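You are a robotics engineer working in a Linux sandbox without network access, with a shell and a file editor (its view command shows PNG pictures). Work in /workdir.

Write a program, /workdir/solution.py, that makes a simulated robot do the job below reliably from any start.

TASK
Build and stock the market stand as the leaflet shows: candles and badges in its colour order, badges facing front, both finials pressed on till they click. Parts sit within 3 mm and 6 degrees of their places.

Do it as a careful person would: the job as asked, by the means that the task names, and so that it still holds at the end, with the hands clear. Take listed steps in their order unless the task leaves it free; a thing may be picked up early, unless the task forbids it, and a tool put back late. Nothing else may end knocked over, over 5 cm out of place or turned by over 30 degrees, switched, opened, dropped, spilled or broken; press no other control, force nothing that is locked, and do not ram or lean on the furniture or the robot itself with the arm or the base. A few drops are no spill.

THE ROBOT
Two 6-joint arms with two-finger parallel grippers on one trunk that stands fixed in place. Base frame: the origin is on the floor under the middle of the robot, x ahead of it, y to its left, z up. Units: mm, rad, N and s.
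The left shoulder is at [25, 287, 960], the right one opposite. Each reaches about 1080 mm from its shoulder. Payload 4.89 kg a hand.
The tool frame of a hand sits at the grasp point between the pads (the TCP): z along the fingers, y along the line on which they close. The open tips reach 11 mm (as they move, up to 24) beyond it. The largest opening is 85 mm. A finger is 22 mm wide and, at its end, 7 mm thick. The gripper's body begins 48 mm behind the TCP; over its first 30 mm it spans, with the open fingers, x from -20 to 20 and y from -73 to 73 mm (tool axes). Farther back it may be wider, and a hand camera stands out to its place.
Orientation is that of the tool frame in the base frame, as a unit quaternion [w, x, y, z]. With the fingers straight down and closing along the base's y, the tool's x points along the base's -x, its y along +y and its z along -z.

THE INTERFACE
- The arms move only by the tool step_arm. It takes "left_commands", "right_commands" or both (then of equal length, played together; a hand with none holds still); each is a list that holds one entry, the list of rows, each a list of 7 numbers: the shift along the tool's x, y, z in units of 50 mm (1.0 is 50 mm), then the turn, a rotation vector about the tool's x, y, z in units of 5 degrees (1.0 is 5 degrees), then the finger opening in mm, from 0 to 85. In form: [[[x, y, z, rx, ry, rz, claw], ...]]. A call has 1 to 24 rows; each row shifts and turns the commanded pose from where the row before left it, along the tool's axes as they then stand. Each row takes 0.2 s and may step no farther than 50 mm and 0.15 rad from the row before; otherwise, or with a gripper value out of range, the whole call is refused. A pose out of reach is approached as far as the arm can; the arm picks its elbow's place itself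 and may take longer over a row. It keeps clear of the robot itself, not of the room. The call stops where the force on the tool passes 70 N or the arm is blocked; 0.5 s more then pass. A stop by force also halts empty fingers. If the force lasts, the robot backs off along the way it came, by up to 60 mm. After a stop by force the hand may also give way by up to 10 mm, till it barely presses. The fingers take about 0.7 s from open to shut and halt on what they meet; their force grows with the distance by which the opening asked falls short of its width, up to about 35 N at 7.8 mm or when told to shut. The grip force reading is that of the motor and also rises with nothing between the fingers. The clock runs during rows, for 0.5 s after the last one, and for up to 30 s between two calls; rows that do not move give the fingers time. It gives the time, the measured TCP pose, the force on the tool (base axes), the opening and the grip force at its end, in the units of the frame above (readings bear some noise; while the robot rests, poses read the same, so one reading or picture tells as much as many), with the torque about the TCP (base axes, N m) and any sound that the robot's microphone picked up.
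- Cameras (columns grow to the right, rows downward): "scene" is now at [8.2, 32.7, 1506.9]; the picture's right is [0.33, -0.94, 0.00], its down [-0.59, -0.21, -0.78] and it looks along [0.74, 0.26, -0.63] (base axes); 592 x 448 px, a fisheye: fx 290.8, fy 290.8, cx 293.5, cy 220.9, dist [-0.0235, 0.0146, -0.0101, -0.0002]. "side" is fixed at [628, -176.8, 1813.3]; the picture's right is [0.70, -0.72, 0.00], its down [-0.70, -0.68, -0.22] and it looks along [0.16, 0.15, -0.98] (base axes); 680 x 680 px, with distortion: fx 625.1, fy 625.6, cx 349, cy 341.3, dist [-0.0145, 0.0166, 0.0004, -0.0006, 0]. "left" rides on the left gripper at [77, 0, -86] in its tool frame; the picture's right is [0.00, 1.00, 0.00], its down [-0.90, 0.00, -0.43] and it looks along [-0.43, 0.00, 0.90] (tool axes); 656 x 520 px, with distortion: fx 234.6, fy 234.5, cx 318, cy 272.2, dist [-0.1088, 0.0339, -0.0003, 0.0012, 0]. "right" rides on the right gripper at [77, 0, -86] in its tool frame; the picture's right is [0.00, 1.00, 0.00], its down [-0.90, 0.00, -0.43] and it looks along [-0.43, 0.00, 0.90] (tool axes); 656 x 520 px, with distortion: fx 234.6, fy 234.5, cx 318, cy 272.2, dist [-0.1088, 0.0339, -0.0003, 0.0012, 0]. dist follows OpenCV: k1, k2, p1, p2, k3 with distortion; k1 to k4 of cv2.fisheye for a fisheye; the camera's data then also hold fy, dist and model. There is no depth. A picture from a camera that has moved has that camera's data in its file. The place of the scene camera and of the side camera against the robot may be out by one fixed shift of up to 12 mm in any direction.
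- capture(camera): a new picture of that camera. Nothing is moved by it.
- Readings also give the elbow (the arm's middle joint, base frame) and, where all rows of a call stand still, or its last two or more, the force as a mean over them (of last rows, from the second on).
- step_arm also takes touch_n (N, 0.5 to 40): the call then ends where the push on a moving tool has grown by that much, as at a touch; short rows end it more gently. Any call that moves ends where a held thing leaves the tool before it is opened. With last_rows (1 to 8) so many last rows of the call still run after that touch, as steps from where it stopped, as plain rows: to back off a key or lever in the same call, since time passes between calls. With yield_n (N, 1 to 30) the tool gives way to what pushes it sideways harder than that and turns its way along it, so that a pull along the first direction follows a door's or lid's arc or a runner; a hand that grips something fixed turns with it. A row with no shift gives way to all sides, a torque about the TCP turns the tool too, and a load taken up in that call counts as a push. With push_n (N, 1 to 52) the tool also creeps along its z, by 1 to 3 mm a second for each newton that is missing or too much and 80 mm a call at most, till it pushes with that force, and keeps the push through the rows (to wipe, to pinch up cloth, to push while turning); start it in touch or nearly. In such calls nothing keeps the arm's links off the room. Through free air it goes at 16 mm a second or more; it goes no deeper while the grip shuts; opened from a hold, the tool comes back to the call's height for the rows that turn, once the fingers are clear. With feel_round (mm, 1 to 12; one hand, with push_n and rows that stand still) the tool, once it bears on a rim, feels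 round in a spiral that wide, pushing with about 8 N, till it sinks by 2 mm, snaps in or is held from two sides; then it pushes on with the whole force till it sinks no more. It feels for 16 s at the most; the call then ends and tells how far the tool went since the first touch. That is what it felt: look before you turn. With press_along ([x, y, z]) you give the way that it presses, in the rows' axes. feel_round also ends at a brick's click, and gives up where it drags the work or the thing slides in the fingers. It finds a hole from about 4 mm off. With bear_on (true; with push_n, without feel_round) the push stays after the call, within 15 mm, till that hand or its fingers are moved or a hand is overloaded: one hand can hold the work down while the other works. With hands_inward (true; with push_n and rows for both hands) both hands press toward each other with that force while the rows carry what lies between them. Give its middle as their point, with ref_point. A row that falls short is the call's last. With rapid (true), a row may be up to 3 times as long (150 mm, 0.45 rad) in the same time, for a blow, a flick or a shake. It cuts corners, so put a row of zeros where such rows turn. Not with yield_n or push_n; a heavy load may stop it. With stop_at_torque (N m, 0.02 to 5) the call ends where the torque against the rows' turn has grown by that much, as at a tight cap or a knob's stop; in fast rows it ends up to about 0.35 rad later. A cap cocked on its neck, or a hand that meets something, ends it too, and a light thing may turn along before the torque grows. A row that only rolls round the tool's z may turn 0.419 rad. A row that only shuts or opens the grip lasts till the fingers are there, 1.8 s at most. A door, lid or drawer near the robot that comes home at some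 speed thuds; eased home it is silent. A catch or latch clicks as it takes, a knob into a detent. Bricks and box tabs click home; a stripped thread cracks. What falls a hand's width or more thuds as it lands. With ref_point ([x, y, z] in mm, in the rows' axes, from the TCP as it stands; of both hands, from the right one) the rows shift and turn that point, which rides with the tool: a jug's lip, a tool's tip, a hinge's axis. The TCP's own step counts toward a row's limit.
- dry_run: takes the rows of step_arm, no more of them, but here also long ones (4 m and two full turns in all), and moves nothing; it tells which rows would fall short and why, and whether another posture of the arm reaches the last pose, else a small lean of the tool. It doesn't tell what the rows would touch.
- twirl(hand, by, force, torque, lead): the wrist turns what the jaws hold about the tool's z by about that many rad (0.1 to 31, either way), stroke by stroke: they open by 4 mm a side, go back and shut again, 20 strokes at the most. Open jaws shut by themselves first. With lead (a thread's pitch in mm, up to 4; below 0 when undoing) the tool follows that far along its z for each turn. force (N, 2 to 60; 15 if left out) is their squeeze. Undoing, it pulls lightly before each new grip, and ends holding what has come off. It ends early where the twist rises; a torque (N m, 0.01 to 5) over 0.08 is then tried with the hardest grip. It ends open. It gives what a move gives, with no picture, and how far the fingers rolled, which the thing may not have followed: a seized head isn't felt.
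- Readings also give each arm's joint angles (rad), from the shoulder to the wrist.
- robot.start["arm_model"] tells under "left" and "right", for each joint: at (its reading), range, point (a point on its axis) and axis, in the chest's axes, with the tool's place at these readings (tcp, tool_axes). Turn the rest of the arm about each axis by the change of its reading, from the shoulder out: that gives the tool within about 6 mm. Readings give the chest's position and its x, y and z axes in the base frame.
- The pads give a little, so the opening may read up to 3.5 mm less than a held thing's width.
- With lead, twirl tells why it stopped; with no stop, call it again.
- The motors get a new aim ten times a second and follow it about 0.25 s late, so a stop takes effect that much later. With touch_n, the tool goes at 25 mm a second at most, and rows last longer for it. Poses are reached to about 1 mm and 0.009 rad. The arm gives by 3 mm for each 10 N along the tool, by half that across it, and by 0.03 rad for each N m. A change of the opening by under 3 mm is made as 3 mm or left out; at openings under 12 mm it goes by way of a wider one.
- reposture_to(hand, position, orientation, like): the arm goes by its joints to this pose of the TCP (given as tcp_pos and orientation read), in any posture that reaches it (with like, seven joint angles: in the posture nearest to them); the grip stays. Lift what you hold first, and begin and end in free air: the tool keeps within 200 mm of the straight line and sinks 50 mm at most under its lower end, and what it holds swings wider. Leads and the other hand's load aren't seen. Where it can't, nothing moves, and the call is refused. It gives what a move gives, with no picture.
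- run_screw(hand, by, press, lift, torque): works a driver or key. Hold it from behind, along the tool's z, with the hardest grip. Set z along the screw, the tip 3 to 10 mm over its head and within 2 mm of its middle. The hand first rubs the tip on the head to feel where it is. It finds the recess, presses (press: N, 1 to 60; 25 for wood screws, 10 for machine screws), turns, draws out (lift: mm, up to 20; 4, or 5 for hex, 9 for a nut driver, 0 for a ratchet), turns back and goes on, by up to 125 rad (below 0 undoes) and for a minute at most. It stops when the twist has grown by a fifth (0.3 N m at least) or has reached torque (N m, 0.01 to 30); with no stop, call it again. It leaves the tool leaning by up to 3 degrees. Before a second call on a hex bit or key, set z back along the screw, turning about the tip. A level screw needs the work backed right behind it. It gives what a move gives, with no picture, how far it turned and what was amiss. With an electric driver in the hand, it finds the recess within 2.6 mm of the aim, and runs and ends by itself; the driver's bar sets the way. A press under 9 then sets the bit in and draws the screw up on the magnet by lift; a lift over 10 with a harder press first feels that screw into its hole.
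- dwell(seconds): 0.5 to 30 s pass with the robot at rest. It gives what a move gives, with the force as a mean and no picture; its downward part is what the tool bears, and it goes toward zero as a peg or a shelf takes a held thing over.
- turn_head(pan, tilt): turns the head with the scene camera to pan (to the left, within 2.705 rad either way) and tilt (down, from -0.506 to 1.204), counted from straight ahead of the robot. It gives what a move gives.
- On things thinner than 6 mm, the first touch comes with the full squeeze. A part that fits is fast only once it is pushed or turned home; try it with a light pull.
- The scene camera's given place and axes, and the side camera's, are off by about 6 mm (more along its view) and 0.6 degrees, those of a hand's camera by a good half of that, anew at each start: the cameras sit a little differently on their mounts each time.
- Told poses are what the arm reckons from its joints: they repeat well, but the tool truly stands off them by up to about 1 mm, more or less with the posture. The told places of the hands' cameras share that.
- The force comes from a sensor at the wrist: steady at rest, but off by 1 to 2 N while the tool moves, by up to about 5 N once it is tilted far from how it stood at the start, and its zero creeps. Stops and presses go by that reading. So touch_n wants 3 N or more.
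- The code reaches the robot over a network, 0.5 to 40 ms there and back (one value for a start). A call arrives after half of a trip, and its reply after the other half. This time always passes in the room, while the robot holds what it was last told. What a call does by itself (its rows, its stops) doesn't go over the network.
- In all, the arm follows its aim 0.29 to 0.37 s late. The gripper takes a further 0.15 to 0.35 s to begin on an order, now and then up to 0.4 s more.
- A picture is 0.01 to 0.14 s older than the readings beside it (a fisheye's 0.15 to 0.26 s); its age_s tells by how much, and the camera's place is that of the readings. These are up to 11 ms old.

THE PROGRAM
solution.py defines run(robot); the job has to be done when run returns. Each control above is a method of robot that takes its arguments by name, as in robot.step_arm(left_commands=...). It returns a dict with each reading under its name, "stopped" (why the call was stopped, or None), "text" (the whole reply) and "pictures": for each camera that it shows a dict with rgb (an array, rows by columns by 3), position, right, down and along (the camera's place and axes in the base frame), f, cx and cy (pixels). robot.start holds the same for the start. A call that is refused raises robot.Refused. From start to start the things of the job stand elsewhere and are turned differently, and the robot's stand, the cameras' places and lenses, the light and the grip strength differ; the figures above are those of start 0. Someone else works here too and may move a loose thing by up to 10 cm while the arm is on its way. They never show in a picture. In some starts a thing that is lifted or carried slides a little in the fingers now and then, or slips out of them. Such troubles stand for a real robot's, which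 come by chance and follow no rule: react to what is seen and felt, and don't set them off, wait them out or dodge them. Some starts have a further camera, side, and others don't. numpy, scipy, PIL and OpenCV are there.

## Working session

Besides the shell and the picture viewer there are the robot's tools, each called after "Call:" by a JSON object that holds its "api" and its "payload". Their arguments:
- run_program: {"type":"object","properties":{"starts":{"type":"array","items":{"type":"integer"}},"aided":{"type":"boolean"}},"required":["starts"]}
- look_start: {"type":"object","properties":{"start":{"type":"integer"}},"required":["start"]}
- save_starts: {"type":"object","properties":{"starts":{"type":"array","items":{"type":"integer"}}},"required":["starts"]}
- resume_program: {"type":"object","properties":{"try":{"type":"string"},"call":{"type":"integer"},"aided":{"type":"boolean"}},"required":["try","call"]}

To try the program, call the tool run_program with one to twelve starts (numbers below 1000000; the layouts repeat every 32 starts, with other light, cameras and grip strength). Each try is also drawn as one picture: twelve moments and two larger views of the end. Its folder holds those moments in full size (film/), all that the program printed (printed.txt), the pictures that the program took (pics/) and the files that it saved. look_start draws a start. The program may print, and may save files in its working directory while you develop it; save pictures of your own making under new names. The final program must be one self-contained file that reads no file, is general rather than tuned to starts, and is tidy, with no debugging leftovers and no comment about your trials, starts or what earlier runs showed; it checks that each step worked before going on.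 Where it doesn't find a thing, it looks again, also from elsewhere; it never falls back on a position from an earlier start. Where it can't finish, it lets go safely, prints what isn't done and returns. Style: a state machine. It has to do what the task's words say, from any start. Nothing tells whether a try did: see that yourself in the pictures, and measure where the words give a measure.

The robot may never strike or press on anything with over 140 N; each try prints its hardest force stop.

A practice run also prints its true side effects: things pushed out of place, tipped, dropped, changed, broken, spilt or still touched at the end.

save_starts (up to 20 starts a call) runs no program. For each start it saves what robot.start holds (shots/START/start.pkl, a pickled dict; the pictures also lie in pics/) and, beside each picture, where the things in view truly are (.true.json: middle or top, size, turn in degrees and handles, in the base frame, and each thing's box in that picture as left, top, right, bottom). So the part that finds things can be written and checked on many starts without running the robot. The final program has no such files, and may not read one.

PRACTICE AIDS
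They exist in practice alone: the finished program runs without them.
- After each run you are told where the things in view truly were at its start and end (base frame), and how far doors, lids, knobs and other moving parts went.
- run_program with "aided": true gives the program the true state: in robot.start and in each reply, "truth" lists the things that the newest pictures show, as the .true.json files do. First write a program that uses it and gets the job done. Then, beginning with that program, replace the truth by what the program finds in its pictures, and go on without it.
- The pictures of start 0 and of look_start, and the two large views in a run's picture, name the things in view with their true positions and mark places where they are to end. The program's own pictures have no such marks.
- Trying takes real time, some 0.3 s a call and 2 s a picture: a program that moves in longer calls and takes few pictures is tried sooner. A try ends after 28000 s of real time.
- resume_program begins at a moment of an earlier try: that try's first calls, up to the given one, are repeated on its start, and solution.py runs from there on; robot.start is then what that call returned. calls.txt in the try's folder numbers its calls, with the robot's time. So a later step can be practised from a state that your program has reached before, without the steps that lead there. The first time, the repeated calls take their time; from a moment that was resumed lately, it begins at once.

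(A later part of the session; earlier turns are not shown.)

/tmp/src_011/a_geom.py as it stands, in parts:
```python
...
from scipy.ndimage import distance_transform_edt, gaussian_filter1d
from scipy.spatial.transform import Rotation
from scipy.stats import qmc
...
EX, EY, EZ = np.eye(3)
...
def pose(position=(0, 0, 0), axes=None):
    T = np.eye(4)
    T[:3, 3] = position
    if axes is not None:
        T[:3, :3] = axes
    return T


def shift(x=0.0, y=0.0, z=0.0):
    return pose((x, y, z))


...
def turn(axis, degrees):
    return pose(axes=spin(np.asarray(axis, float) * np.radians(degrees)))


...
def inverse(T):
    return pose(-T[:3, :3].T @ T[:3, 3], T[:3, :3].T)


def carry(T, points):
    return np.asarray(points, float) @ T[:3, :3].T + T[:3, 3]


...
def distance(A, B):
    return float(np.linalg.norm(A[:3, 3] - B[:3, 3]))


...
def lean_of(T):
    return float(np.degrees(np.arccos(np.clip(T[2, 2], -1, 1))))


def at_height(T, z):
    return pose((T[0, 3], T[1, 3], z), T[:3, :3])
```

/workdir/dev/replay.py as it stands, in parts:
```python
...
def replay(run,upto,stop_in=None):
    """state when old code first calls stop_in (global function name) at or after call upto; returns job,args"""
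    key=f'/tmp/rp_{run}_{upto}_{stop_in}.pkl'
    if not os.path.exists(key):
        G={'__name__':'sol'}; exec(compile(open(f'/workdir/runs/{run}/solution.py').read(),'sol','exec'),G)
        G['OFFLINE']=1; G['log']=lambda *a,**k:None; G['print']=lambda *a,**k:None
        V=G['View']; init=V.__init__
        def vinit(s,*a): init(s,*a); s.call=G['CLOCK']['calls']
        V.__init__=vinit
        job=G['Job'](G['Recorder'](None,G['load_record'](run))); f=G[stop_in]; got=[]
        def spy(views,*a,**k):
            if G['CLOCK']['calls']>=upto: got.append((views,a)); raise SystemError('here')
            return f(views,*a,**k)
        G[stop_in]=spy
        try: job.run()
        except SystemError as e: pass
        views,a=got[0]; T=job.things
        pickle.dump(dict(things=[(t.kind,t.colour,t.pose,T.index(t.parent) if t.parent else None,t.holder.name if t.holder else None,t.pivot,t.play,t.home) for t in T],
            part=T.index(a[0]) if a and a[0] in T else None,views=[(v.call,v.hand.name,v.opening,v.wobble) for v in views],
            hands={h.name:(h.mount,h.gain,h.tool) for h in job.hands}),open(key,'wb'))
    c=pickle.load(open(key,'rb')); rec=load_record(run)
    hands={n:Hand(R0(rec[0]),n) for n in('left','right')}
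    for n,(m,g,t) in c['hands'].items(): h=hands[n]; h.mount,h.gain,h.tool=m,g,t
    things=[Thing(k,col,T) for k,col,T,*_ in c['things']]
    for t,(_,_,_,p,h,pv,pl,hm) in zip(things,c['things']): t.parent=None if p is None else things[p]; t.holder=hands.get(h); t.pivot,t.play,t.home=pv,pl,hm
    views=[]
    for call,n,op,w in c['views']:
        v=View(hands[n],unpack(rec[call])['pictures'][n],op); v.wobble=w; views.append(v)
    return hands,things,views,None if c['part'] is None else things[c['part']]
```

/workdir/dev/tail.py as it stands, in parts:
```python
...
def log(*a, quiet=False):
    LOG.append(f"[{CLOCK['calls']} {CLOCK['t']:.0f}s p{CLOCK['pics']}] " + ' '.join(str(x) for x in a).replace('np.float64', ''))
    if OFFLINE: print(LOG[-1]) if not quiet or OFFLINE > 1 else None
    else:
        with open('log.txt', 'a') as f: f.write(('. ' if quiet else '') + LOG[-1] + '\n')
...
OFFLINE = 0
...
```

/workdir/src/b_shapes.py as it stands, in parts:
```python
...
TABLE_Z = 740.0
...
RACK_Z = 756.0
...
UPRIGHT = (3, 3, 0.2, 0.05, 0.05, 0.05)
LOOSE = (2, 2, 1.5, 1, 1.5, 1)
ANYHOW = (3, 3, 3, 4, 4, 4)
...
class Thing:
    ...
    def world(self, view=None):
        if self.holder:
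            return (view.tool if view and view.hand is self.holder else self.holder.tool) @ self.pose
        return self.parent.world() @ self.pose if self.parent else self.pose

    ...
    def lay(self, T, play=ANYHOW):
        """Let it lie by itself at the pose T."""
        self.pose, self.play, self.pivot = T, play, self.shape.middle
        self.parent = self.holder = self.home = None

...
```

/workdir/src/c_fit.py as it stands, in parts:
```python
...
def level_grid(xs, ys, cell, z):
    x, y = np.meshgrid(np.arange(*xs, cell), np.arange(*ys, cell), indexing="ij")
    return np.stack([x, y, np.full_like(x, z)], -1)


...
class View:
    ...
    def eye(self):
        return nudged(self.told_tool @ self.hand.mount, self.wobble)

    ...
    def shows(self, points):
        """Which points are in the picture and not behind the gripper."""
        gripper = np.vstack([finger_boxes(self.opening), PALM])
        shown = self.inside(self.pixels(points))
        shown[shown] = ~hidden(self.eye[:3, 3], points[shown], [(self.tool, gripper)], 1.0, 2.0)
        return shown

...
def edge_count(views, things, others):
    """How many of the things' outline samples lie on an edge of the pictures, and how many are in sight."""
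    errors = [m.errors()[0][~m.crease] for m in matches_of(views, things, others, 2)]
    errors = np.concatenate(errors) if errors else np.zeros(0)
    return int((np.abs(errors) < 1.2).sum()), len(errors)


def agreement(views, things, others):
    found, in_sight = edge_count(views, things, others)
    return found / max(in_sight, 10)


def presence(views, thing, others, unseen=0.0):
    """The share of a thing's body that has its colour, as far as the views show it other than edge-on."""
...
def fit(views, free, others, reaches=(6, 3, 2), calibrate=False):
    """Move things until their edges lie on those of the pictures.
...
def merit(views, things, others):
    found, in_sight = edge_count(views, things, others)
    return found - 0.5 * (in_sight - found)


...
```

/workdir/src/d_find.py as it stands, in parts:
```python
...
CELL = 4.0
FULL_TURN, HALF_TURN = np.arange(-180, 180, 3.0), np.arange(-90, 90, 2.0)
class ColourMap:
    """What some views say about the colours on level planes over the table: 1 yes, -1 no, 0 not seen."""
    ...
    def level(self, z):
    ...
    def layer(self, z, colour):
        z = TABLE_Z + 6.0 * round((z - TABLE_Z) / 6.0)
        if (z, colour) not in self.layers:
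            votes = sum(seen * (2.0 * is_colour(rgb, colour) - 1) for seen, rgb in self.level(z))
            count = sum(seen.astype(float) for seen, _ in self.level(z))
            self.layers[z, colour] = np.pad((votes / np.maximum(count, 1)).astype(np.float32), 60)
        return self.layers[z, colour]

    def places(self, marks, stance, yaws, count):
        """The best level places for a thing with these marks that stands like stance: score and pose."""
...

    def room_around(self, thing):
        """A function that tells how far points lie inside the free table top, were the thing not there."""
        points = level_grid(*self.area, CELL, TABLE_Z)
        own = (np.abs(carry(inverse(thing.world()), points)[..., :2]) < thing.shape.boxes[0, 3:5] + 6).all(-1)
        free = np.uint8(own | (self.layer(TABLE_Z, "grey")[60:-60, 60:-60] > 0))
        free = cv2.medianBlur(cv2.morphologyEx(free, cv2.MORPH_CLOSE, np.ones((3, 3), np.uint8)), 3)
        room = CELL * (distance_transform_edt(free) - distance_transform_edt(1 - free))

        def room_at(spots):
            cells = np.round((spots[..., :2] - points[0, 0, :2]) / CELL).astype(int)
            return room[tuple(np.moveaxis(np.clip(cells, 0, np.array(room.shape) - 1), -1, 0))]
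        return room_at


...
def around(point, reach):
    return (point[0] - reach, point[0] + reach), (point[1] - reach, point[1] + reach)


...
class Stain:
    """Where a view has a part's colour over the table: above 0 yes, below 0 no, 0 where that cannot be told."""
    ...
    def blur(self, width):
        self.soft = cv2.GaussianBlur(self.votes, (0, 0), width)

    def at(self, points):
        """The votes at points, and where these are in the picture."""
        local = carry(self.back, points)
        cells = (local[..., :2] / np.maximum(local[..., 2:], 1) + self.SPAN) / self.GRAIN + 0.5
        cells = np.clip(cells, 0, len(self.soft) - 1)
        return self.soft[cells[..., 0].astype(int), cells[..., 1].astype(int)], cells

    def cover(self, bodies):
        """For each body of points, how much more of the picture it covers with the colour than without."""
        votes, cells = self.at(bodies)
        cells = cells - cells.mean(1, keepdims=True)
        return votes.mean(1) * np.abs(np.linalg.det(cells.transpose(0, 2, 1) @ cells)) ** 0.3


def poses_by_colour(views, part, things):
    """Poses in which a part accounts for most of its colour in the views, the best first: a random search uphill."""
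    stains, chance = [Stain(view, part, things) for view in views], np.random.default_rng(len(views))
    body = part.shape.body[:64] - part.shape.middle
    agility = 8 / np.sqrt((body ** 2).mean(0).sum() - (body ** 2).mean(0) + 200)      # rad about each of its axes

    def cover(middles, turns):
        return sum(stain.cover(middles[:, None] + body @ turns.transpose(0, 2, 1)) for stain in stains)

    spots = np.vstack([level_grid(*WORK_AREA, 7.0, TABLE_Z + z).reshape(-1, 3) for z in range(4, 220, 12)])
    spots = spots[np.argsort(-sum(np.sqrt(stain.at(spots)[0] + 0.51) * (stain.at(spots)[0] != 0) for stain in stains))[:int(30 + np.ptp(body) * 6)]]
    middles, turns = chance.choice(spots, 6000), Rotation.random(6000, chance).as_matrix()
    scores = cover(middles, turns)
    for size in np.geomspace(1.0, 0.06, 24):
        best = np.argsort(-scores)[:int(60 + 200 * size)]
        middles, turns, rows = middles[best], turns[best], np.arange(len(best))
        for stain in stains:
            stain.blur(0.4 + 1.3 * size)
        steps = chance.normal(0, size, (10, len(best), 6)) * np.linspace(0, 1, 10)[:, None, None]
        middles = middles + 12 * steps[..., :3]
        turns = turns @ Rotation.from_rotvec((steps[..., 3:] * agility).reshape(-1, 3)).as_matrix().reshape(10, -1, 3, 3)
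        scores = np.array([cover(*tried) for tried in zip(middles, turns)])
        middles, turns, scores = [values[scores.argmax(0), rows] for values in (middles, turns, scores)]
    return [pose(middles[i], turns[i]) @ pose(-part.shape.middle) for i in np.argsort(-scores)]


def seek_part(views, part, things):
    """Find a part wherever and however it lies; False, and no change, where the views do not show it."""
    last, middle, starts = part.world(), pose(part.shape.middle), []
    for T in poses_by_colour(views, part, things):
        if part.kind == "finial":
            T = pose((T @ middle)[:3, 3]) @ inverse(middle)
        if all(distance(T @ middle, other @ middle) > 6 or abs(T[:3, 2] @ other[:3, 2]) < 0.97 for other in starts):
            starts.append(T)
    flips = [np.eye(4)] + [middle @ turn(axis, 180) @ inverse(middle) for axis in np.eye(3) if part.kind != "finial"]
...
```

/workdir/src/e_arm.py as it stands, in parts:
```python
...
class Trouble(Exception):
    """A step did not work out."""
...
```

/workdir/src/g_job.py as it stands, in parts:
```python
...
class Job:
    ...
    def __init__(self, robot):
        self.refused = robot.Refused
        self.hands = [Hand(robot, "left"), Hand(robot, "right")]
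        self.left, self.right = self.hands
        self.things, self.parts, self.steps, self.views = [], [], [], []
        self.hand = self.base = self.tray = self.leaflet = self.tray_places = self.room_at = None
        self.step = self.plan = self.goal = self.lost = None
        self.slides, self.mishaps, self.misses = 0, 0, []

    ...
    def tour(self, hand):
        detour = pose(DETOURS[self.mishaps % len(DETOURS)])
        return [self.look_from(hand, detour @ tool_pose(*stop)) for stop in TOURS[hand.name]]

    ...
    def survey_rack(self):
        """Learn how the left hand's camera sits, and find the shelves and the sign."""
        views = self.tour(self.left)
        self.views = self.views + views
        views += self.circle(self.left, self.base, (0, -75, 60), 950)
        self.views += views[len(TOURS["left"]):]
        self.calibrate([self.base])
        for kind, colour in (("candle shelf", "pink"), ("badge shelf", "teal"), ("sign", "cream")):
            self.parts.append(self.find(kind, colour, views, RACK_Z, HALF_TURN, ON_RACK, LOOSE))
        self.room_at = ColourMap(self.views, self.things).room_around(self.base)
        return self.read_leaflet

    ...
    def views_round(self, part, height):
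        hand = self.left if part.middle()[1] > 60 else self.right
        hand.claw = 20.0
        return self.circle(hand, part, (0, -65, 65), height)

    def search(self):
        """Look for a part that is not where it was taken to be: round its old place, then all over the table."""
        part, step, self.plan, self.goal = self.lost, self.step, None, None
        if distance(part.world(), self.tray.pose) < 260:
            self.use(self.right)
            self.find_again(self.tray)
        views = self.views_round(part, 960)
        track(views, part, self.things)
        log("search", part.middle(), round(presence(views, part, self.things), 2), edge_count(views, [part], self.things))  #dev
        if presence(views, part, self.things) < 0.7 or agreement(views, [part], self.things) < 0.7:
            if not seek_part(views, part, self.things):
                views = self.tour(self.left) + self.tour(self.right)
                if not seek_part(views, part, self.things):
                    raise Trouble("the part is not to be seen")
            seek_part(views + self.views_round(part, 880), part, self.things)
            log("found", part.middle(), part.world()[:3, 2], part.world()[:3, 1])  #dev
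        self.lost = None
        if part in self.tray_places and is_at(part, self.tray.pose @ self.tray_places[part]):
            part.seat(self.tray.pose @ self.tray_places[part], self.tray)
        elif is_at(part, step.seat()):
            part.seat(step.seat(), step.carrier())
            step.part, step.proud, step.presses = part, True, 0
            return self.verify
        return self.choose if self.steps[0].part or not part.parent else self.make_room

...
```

View /workdir/v/a.png

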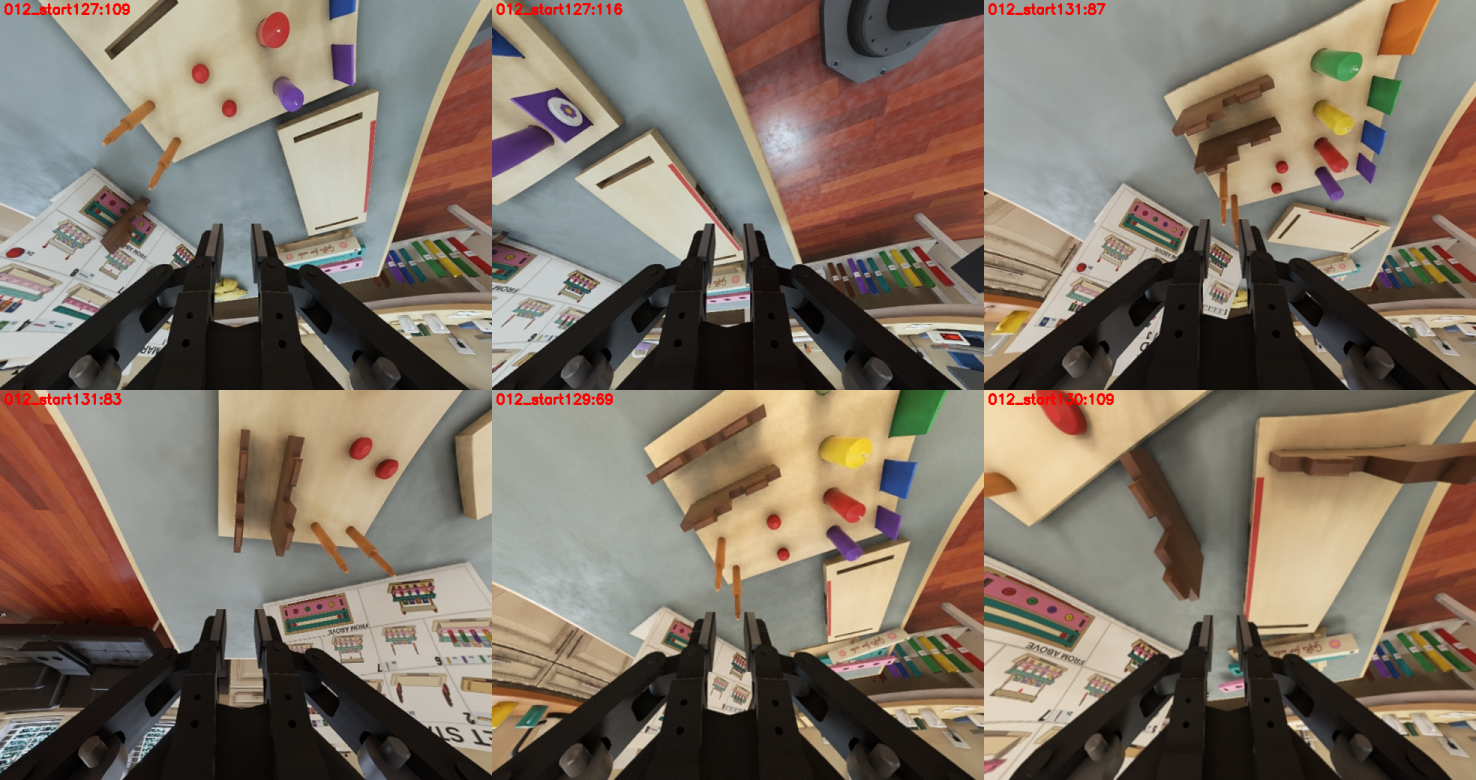

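```bash
cd /workdir && python - <<'E'
def sub(f,a,b,n=1):
    s=open(f).read(); assert s.count(a)==n,(f,a,s.count(a)); open(f,'w').write(s.replace(a,b))
s=open('src/d_find.py').read()
i=s.index('def poses_by_colour')
s=s[:i]+'''def poses_by_colour(views, part, things, area):
    """Resting poses in which a part accounts for most of its colour in the views, the best first.

    They are found by a random search uphill.
    """
    stains, chance = [Stain(view, part, things) for view in views], np.random.default_rng(len(views))
    body = part.shape.body[:64] - part.shape.middle
    agility = 8 / np.sqrt((body ** 2).mean(0).sum() - (body ** 2).mean(0) + 200)      # rad about each of its axes
    grid = level_grid(*area, 7.0, TABLE_Z + 300).reshape(-1, 3)
    grounds = np.full(len(grid), TABLE_Z + 20)
    for thing in things:
        if thing is not part and thing.kind != "leaflet":
            corners = carry(thing.world(), thing.shape.corners)
            over = ((grid > corners.min(0) - 30) & (grid < corners.max(0) + 30))[:, :2].all(1)
            grounds[over] = np.maximum(grounds[over], min(corners[:, 2].max(), TABLE_Z + 110))
    nearest = cKDTree(grid[:, :2])

    def settled(middles, turns):
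        """The middles, moved so that the part neither floats nor sinks into the table, and their scores."""
        points = middles[:, None] + body @ turns.transpose(0, 2, 1)
        lowest, (off, i) = points[..., 2].min(1), nearest.query(middles[:, :2])
        drop = (np.clip(lowest, TABLE_Z, grounds[i] + 4) - lowest)[:, None] * EZ
        return middles + drop, sum(stain.cover(points + drop[:, None]) for stain in stains) - 1e6 * (off > 7)

    reach = np.abs(body).max()
    spots = np.vstack([(grid * (1, 1, 0) + z * EZ)[z < grounds + min(reach, 50)] for z in TABLE_Z + np.arange(4, 160, 10)])
    votes = np.array([stain.at(spots)[0] for stain in stains])
    spots = spots[np.argsort(-(np.sqrt(votes + 0.51) * (votes != 0)).sum(0))[:int(30 + 12 * reach)]]
    turns = Rotation.random(6000, chance).as_matrix()
    middles, scores = settled(chance.choice(spots, 6000), turns)
    for size in np.geomspace(1.0, 0.06, 24):
        best = np.argsort(-scores)[:int(60 + 200 * size)]
        for stain in stains:
            stain.blur(0.4 + 1.3 * size)
        steps = chance.normal(0, size, (10, len(best), 6)) * np.linspace(0, 1, 10)[:, None, None]
        swings = Rotation.from_rotvec((steps[..., 3:] * agility).reshape(-1, 3)).as_matrix()
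        turns = (turns[best] @ swings.reshape(10, -1, 3, 3)).reshape(-1, 3, 3)
        middles, scores = settled((middles[best] + 12 * steps[..., :3]).reshape(-1, 3), turns)
        kept = scores.reshape(10, -1).argmax(0) * len(best) + np.arange(len(best))
        middles, turns, scores = middles[kept], turns[kept], scores[kept]
    return [pose(middles[i], turns[i]) @ pose(-part.shape.middle) for i in np.argsort(-scores)]


def likely_poses(views, part, things, area):
    """Where a lost part may be: where its colour is, straight under where it was, or shifted on the level."""
    last, middle, starts = part.world(), pose(part.shape.middle), []
    for T in poses_by_colour(views, part, things, area):
        if part.kind == "finial":
            T = pose((T @ middle)[:3, 3]) @ inverse(middle)
        if all(distance(T @ middle, other @ middle) > 6 or abs(T[:3, 2] @ other[:3, 2]) < 0.97 for other in starts):
            starts.append(T)
    flips = [np.eye(4)] + [middle @ turn(axis, 180) @ inverse(middle) for axis in np.eye(3) if part.kind != "finial"]
    starts = [start @ flip for start in starts[:3] for flip in flips] + [at_height(last, z) for z in (TABLE_Z + 3, RACK_Z)]
    if part.shape.marks:
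        colours = ColourMap(views, [thing for thing in things if thing is not part], area)
        yaws = [0] if part.shape.rounds else HALF_TURN
        starts += [T for z in (TABLE_Z, RACK_Z) for _, T in colours.places(part.shape.marks, shift(z=z), yaws, 2)]
    return starts


def seek_part(views, part, things, area):
    """Find a part wherever and however it lies in an area; False, and no change, where the views do not show it."""
    last, found = part.world(), []
    for start in likely_poses(views, part, things, area):
        part.lay(start)
        for view in views:
            view.wobble = np.zeros(6)
        fit(views, {part: (4, 4, 4, 0.1, 0.1, 0.1) if part.kind == "finial" else ANYHOW}, things, (8, 5, 3, 2))
        # Of two poses that look alike, the likelier has turned over less and has its foot nearer to the old place.
        doubt = lean_of(inverse(last) @ part.pose) / 30 + np.hypot(*(part.pose - last)[:2, 3]) / 25
        log("  seek", part.middle(), part.pose[:3, 2], part.pose[:3, 1], edge_count(views, [part], things), round(presence(views, part, things), 2), round(doubt, 1), quiet=True)  #dev
        if presence(views, part, things) > 0.55 and agreement(views, [part], things) > 0.5:
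            found.append((merit(views, [part], things) - doubt, part.pose))
    T = max(found, key=lambda one: one[0])[1] if found else last
    if part.shape.rounds and lean_of(T) > 3:
        T = T @ turn(EZ, np.degrees(np.arctan2(T[2, 1], T[2, 0])))      # a round part gets a level y
    part.lay(T, UPRIGHT if part.kind == "finial" else LOOSE)
    return bool(found)


'''
s=s.replace('''    def room_around(self, thing):''','''    def table_area(self):
        """The ranges of x and y over which the grey of the table top shows."""
        grey = cv2.medianBlur(np.uint8(self.layer(TABLE_Z, "grey")[60:-60, 60:-60] > 0), 7)
        _, labels, sizes, _ = cv2.connectedComponentsWithStats(grey)
        points = level_grid(*self.area, CELL, TABLE_Z)[labels == 1 + sizes[1:, cv2.CC_STAT_AREA].argmax()]
        return [tuple(np.percentile(points[:, i], (0.2, 99.8))) for i in (0, 1)]

    def room_around(self, thing):''')
open('src/d_find.py','w').write(s)
sub('src/a_geom.py','from scipy.spatial.transform','from scipy.spatial import cKDTree\nfrom scipy.spatial.transform')
sub('src/g_job.py','''        self.room_at = ColourMap(self.views, self.things).room_around(self.base)
''','''        colours = ColourMap(self.views, self.things)
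        self.room_at, self.area = colours.room_around(self.base), colours.table_area()
        log("area", np.array(self.area).ravel())  #dev
''')
sub('src/g_job.py','self.tray_places = self.room_at = None','self.tray_places = self.room_at = self.area = None')
sub('src/g_job.py','''            if not seek_part(views, part, self.things):
                views = self.tour(self.left) + self.tour(self.right)
                if not seek_part(views, part, self.things):
                    raise Trouble("the part is not to be seen")
            seek_part(views + self.views_round(part, 880), part, self.things)
''','''            if not seek_part(views, part, self.things, self.area):
                views = self.tour(self.left) + self.tour(self.right)
                if not seek_part(views, part, self.things, self.area):
                    raise Trouble("the part is not to be seen")
            if not seek_part(views + self.views_round(part, 880), part, self.things, around(part.middle(), 60)):
                raise Trouble("the part is not where it seemed to be")
''')
E
python - <<'E'
import re
s=open('/workdir/dev/replay.py').read()
s=s.replace("job=G['Job'](","job=G['DropJob' if G.get('DROPS') else 'Job'](")
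open('/workdir/dev/replay.py','w').write(s)
E
cat > /tmp/t5.py <<'E'
exec(open('/workdir/dev/replay.py').read()); OFFLINE=int(sys.argv[1])
for a in sys.argv[2:]:
    run,c=a.split(':'); hands,things,views,part=replay(run,int(c),'seek_part'); t=time.time()
    area=ColourMap(views,things).table_area()
    P0=poses_by_colour(views,part,things,area)[0]
    print(run,part,np.array(area).ravel().round(),'colour',carry(P0,part.shape.middle),P0[:3,2],seek_part(views,part,things,area),part.middle(),round(lean_of(part.world())),edge_count(views,[part],things),round(time.time()-t,1))
E
for a in 012_start126:133 012_start127:109 012_start129:69 012_start130:100 012_start131:87 012_start131:113 011_start117:134 011_start119:529 011_start120:180; do python /tmp/t5.py 1 $a & done; wait; grep -l "slipped out" runs/010*/log.txt
```

```text
011_start120 blue badge [ 576. 1276. -516.  688.] colour [768.4 249.1 769.5] [ 0.  -0.8  0.6] True [ 709.9 -181.9  771.5] 3 (106, 122) 22.4
011_start119 red finial [ 576. 1276. -640.  320.] colour [ 802.  -334.9  773.2] [0.  0.5 0.8] True [ 800.2 -339.7  764.5] 0 (112, 122) 31.1
011_start117 pink candle shelf [ 576. 1276. -504.  664.] colour [615.9 438.6 865.5] [-0.6 -0.6 -0.5] True [739.4 435.5 760.4] 4 (920, 960) 38.2
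012_start129 brown side [ 580. 1276. -612.  160.] colour [ 887.7 -339.8  785. ] [-0.6  0.5 -0.7] True [ 886.9 -342.7  792.9] 0 (351, 367) 18.1
012_start130 brown side [ 576. 1264. -604.  612.] colour [ 831.5 -131.   801.3] [ 0.2 -0.1  1. ] True [ 830.9 -129.   789.1] 1 (399, 449) 18.0
012_start126 brown side [ 572. 1276. -516.  692.] colour [ 876.9 -253.8  808.7] [-0.1  0.1  1. ] True [ 879.9 -253.6  792.7] 0 (296, 370) 15.7
012_start127 brown side [ 576. 1276. -564.  664.] colour [1038.3 -556.2  820.8] [-0.3 -0.5  0.8] False [ 828.5 -100.6  952.3] 13 (22, 200) 12.8
012_start131 brown side [ 576. 1276. -564.  128.] colour [ 885.3 -344.6  776.9] [-0.7 -0.7  0.1] True [ 886.4 -357.5  794. ] 0 (361, 371) 6.0
012_start131 brown side [ 576. 1276. -564.  664.] colour [1111.5 -569.2  786. ] [-0.3  0.3 -0.9] True [ 887.  -358.9  792.9] 1 (300, 368) 11.2
```

```bash
cd /workdir && ./build.sh && python /tmp/fake.py 2>&1 | tail -20; wc -l src/*.py; cat build.sh
```

```text
[0 0s p0] sight part [0. 0. 0. 0. 0. 0.] (11, 58) root [0. 0. 0.] 1
[0 0s p0] sight part [0. 0. 0. 0. 0. 0.] (11, 58) root [0. 0. 0.] 1
[0 0s p0] verify [0. 0. 0. 0. 0. 0.] (0, 0) 1
[0 0s p0] == cream sign right [ 0. 24.  0.] 0.5 base
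[0 0s p0] grasp 16.0 [0. 0. 0.] [-0.  0. -0.]
[0 0s p0] sight part [0. 0. 0. 0. 0. 0.] (21, 81) root [0. 0. 0.] 1
[0 0s p0] sight part [0. 0. 0. 0. 0. 0.] (21, 81) root [0. 0. 0.] 1
[0 0s p0] verify [0. 0. 0. 0. 0. 0.] (6, 77) 1
[0 0s p0] == red finial right [0. 8. 0.] 1.2 base
[0 0s p0] grasp 20.0 [0. 0. 0.] [ 0.  0. -0.]
[0 0s p0] sight part [0. 0. 0. 0. 0. 0.] (14, 31) root [0. 0. 0.] 1
[0 0s p0] sight part [0. 0. 0. 0. 0. 0.] (14, 31) root [0. 0. 0.] 1
[0 0s p0] verify [0. 0. 0. 0. 0. 0.] (0, 48) 1
[0 0s p0] == red finial right [0. 8. 0.] 1.1 base
[0 0s p0] grasp 20.0 [0. 0. 0.] [-0.  0.  0.]
[0 0s p0] sight part [0. 0. 0. 0. 0. 0.] (5, 31) root [0. 0. 0.] 1
[0 0s p0] sight part [0. 0. 0. 0. 0. 0.] (5, 31) root [0. 0. 0.] 1
[0 0s p0] verify [-0.  0.  0.  0.  0.  0.] (0, 0) 1
[0 0s p0] inspect [(1.0, 1), (1.0, 1), (1.0, 1), (1.0, 1), (1.0, 1), (1.0, 1), (1.0, 1), (1.0, 1), (1.0, 1), (1.0, 1), (1.0, 1), (1.0, 1), (1.0, 1), (1.0, 1), (1.0, 1), (1.0, 1), (1.0, 1)]
The stand is built and stocked.
    85 src/a_geom.py
   284 src/b_shapes.py
   333 src/c_fit.py
   242 src/d_find.py
   175 src/e_arm.py
   317 src/f_plan.py
   664 src/g_job.py
  2100 total
#!/bin/bash
# build.sh [final | RUN CALL]
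cd /workdir
if [ "$1" = final ]; then cat src/*.py | grep -v '#dev$' > solution.py
else cat src/*.py dev/tail.py > solution.py
  [ -n "$1" ] && sed -i "s/^RESUME = None/RESUME = ('$1', $2)/" solution.py
fi
python -m py_compile solution.py
```

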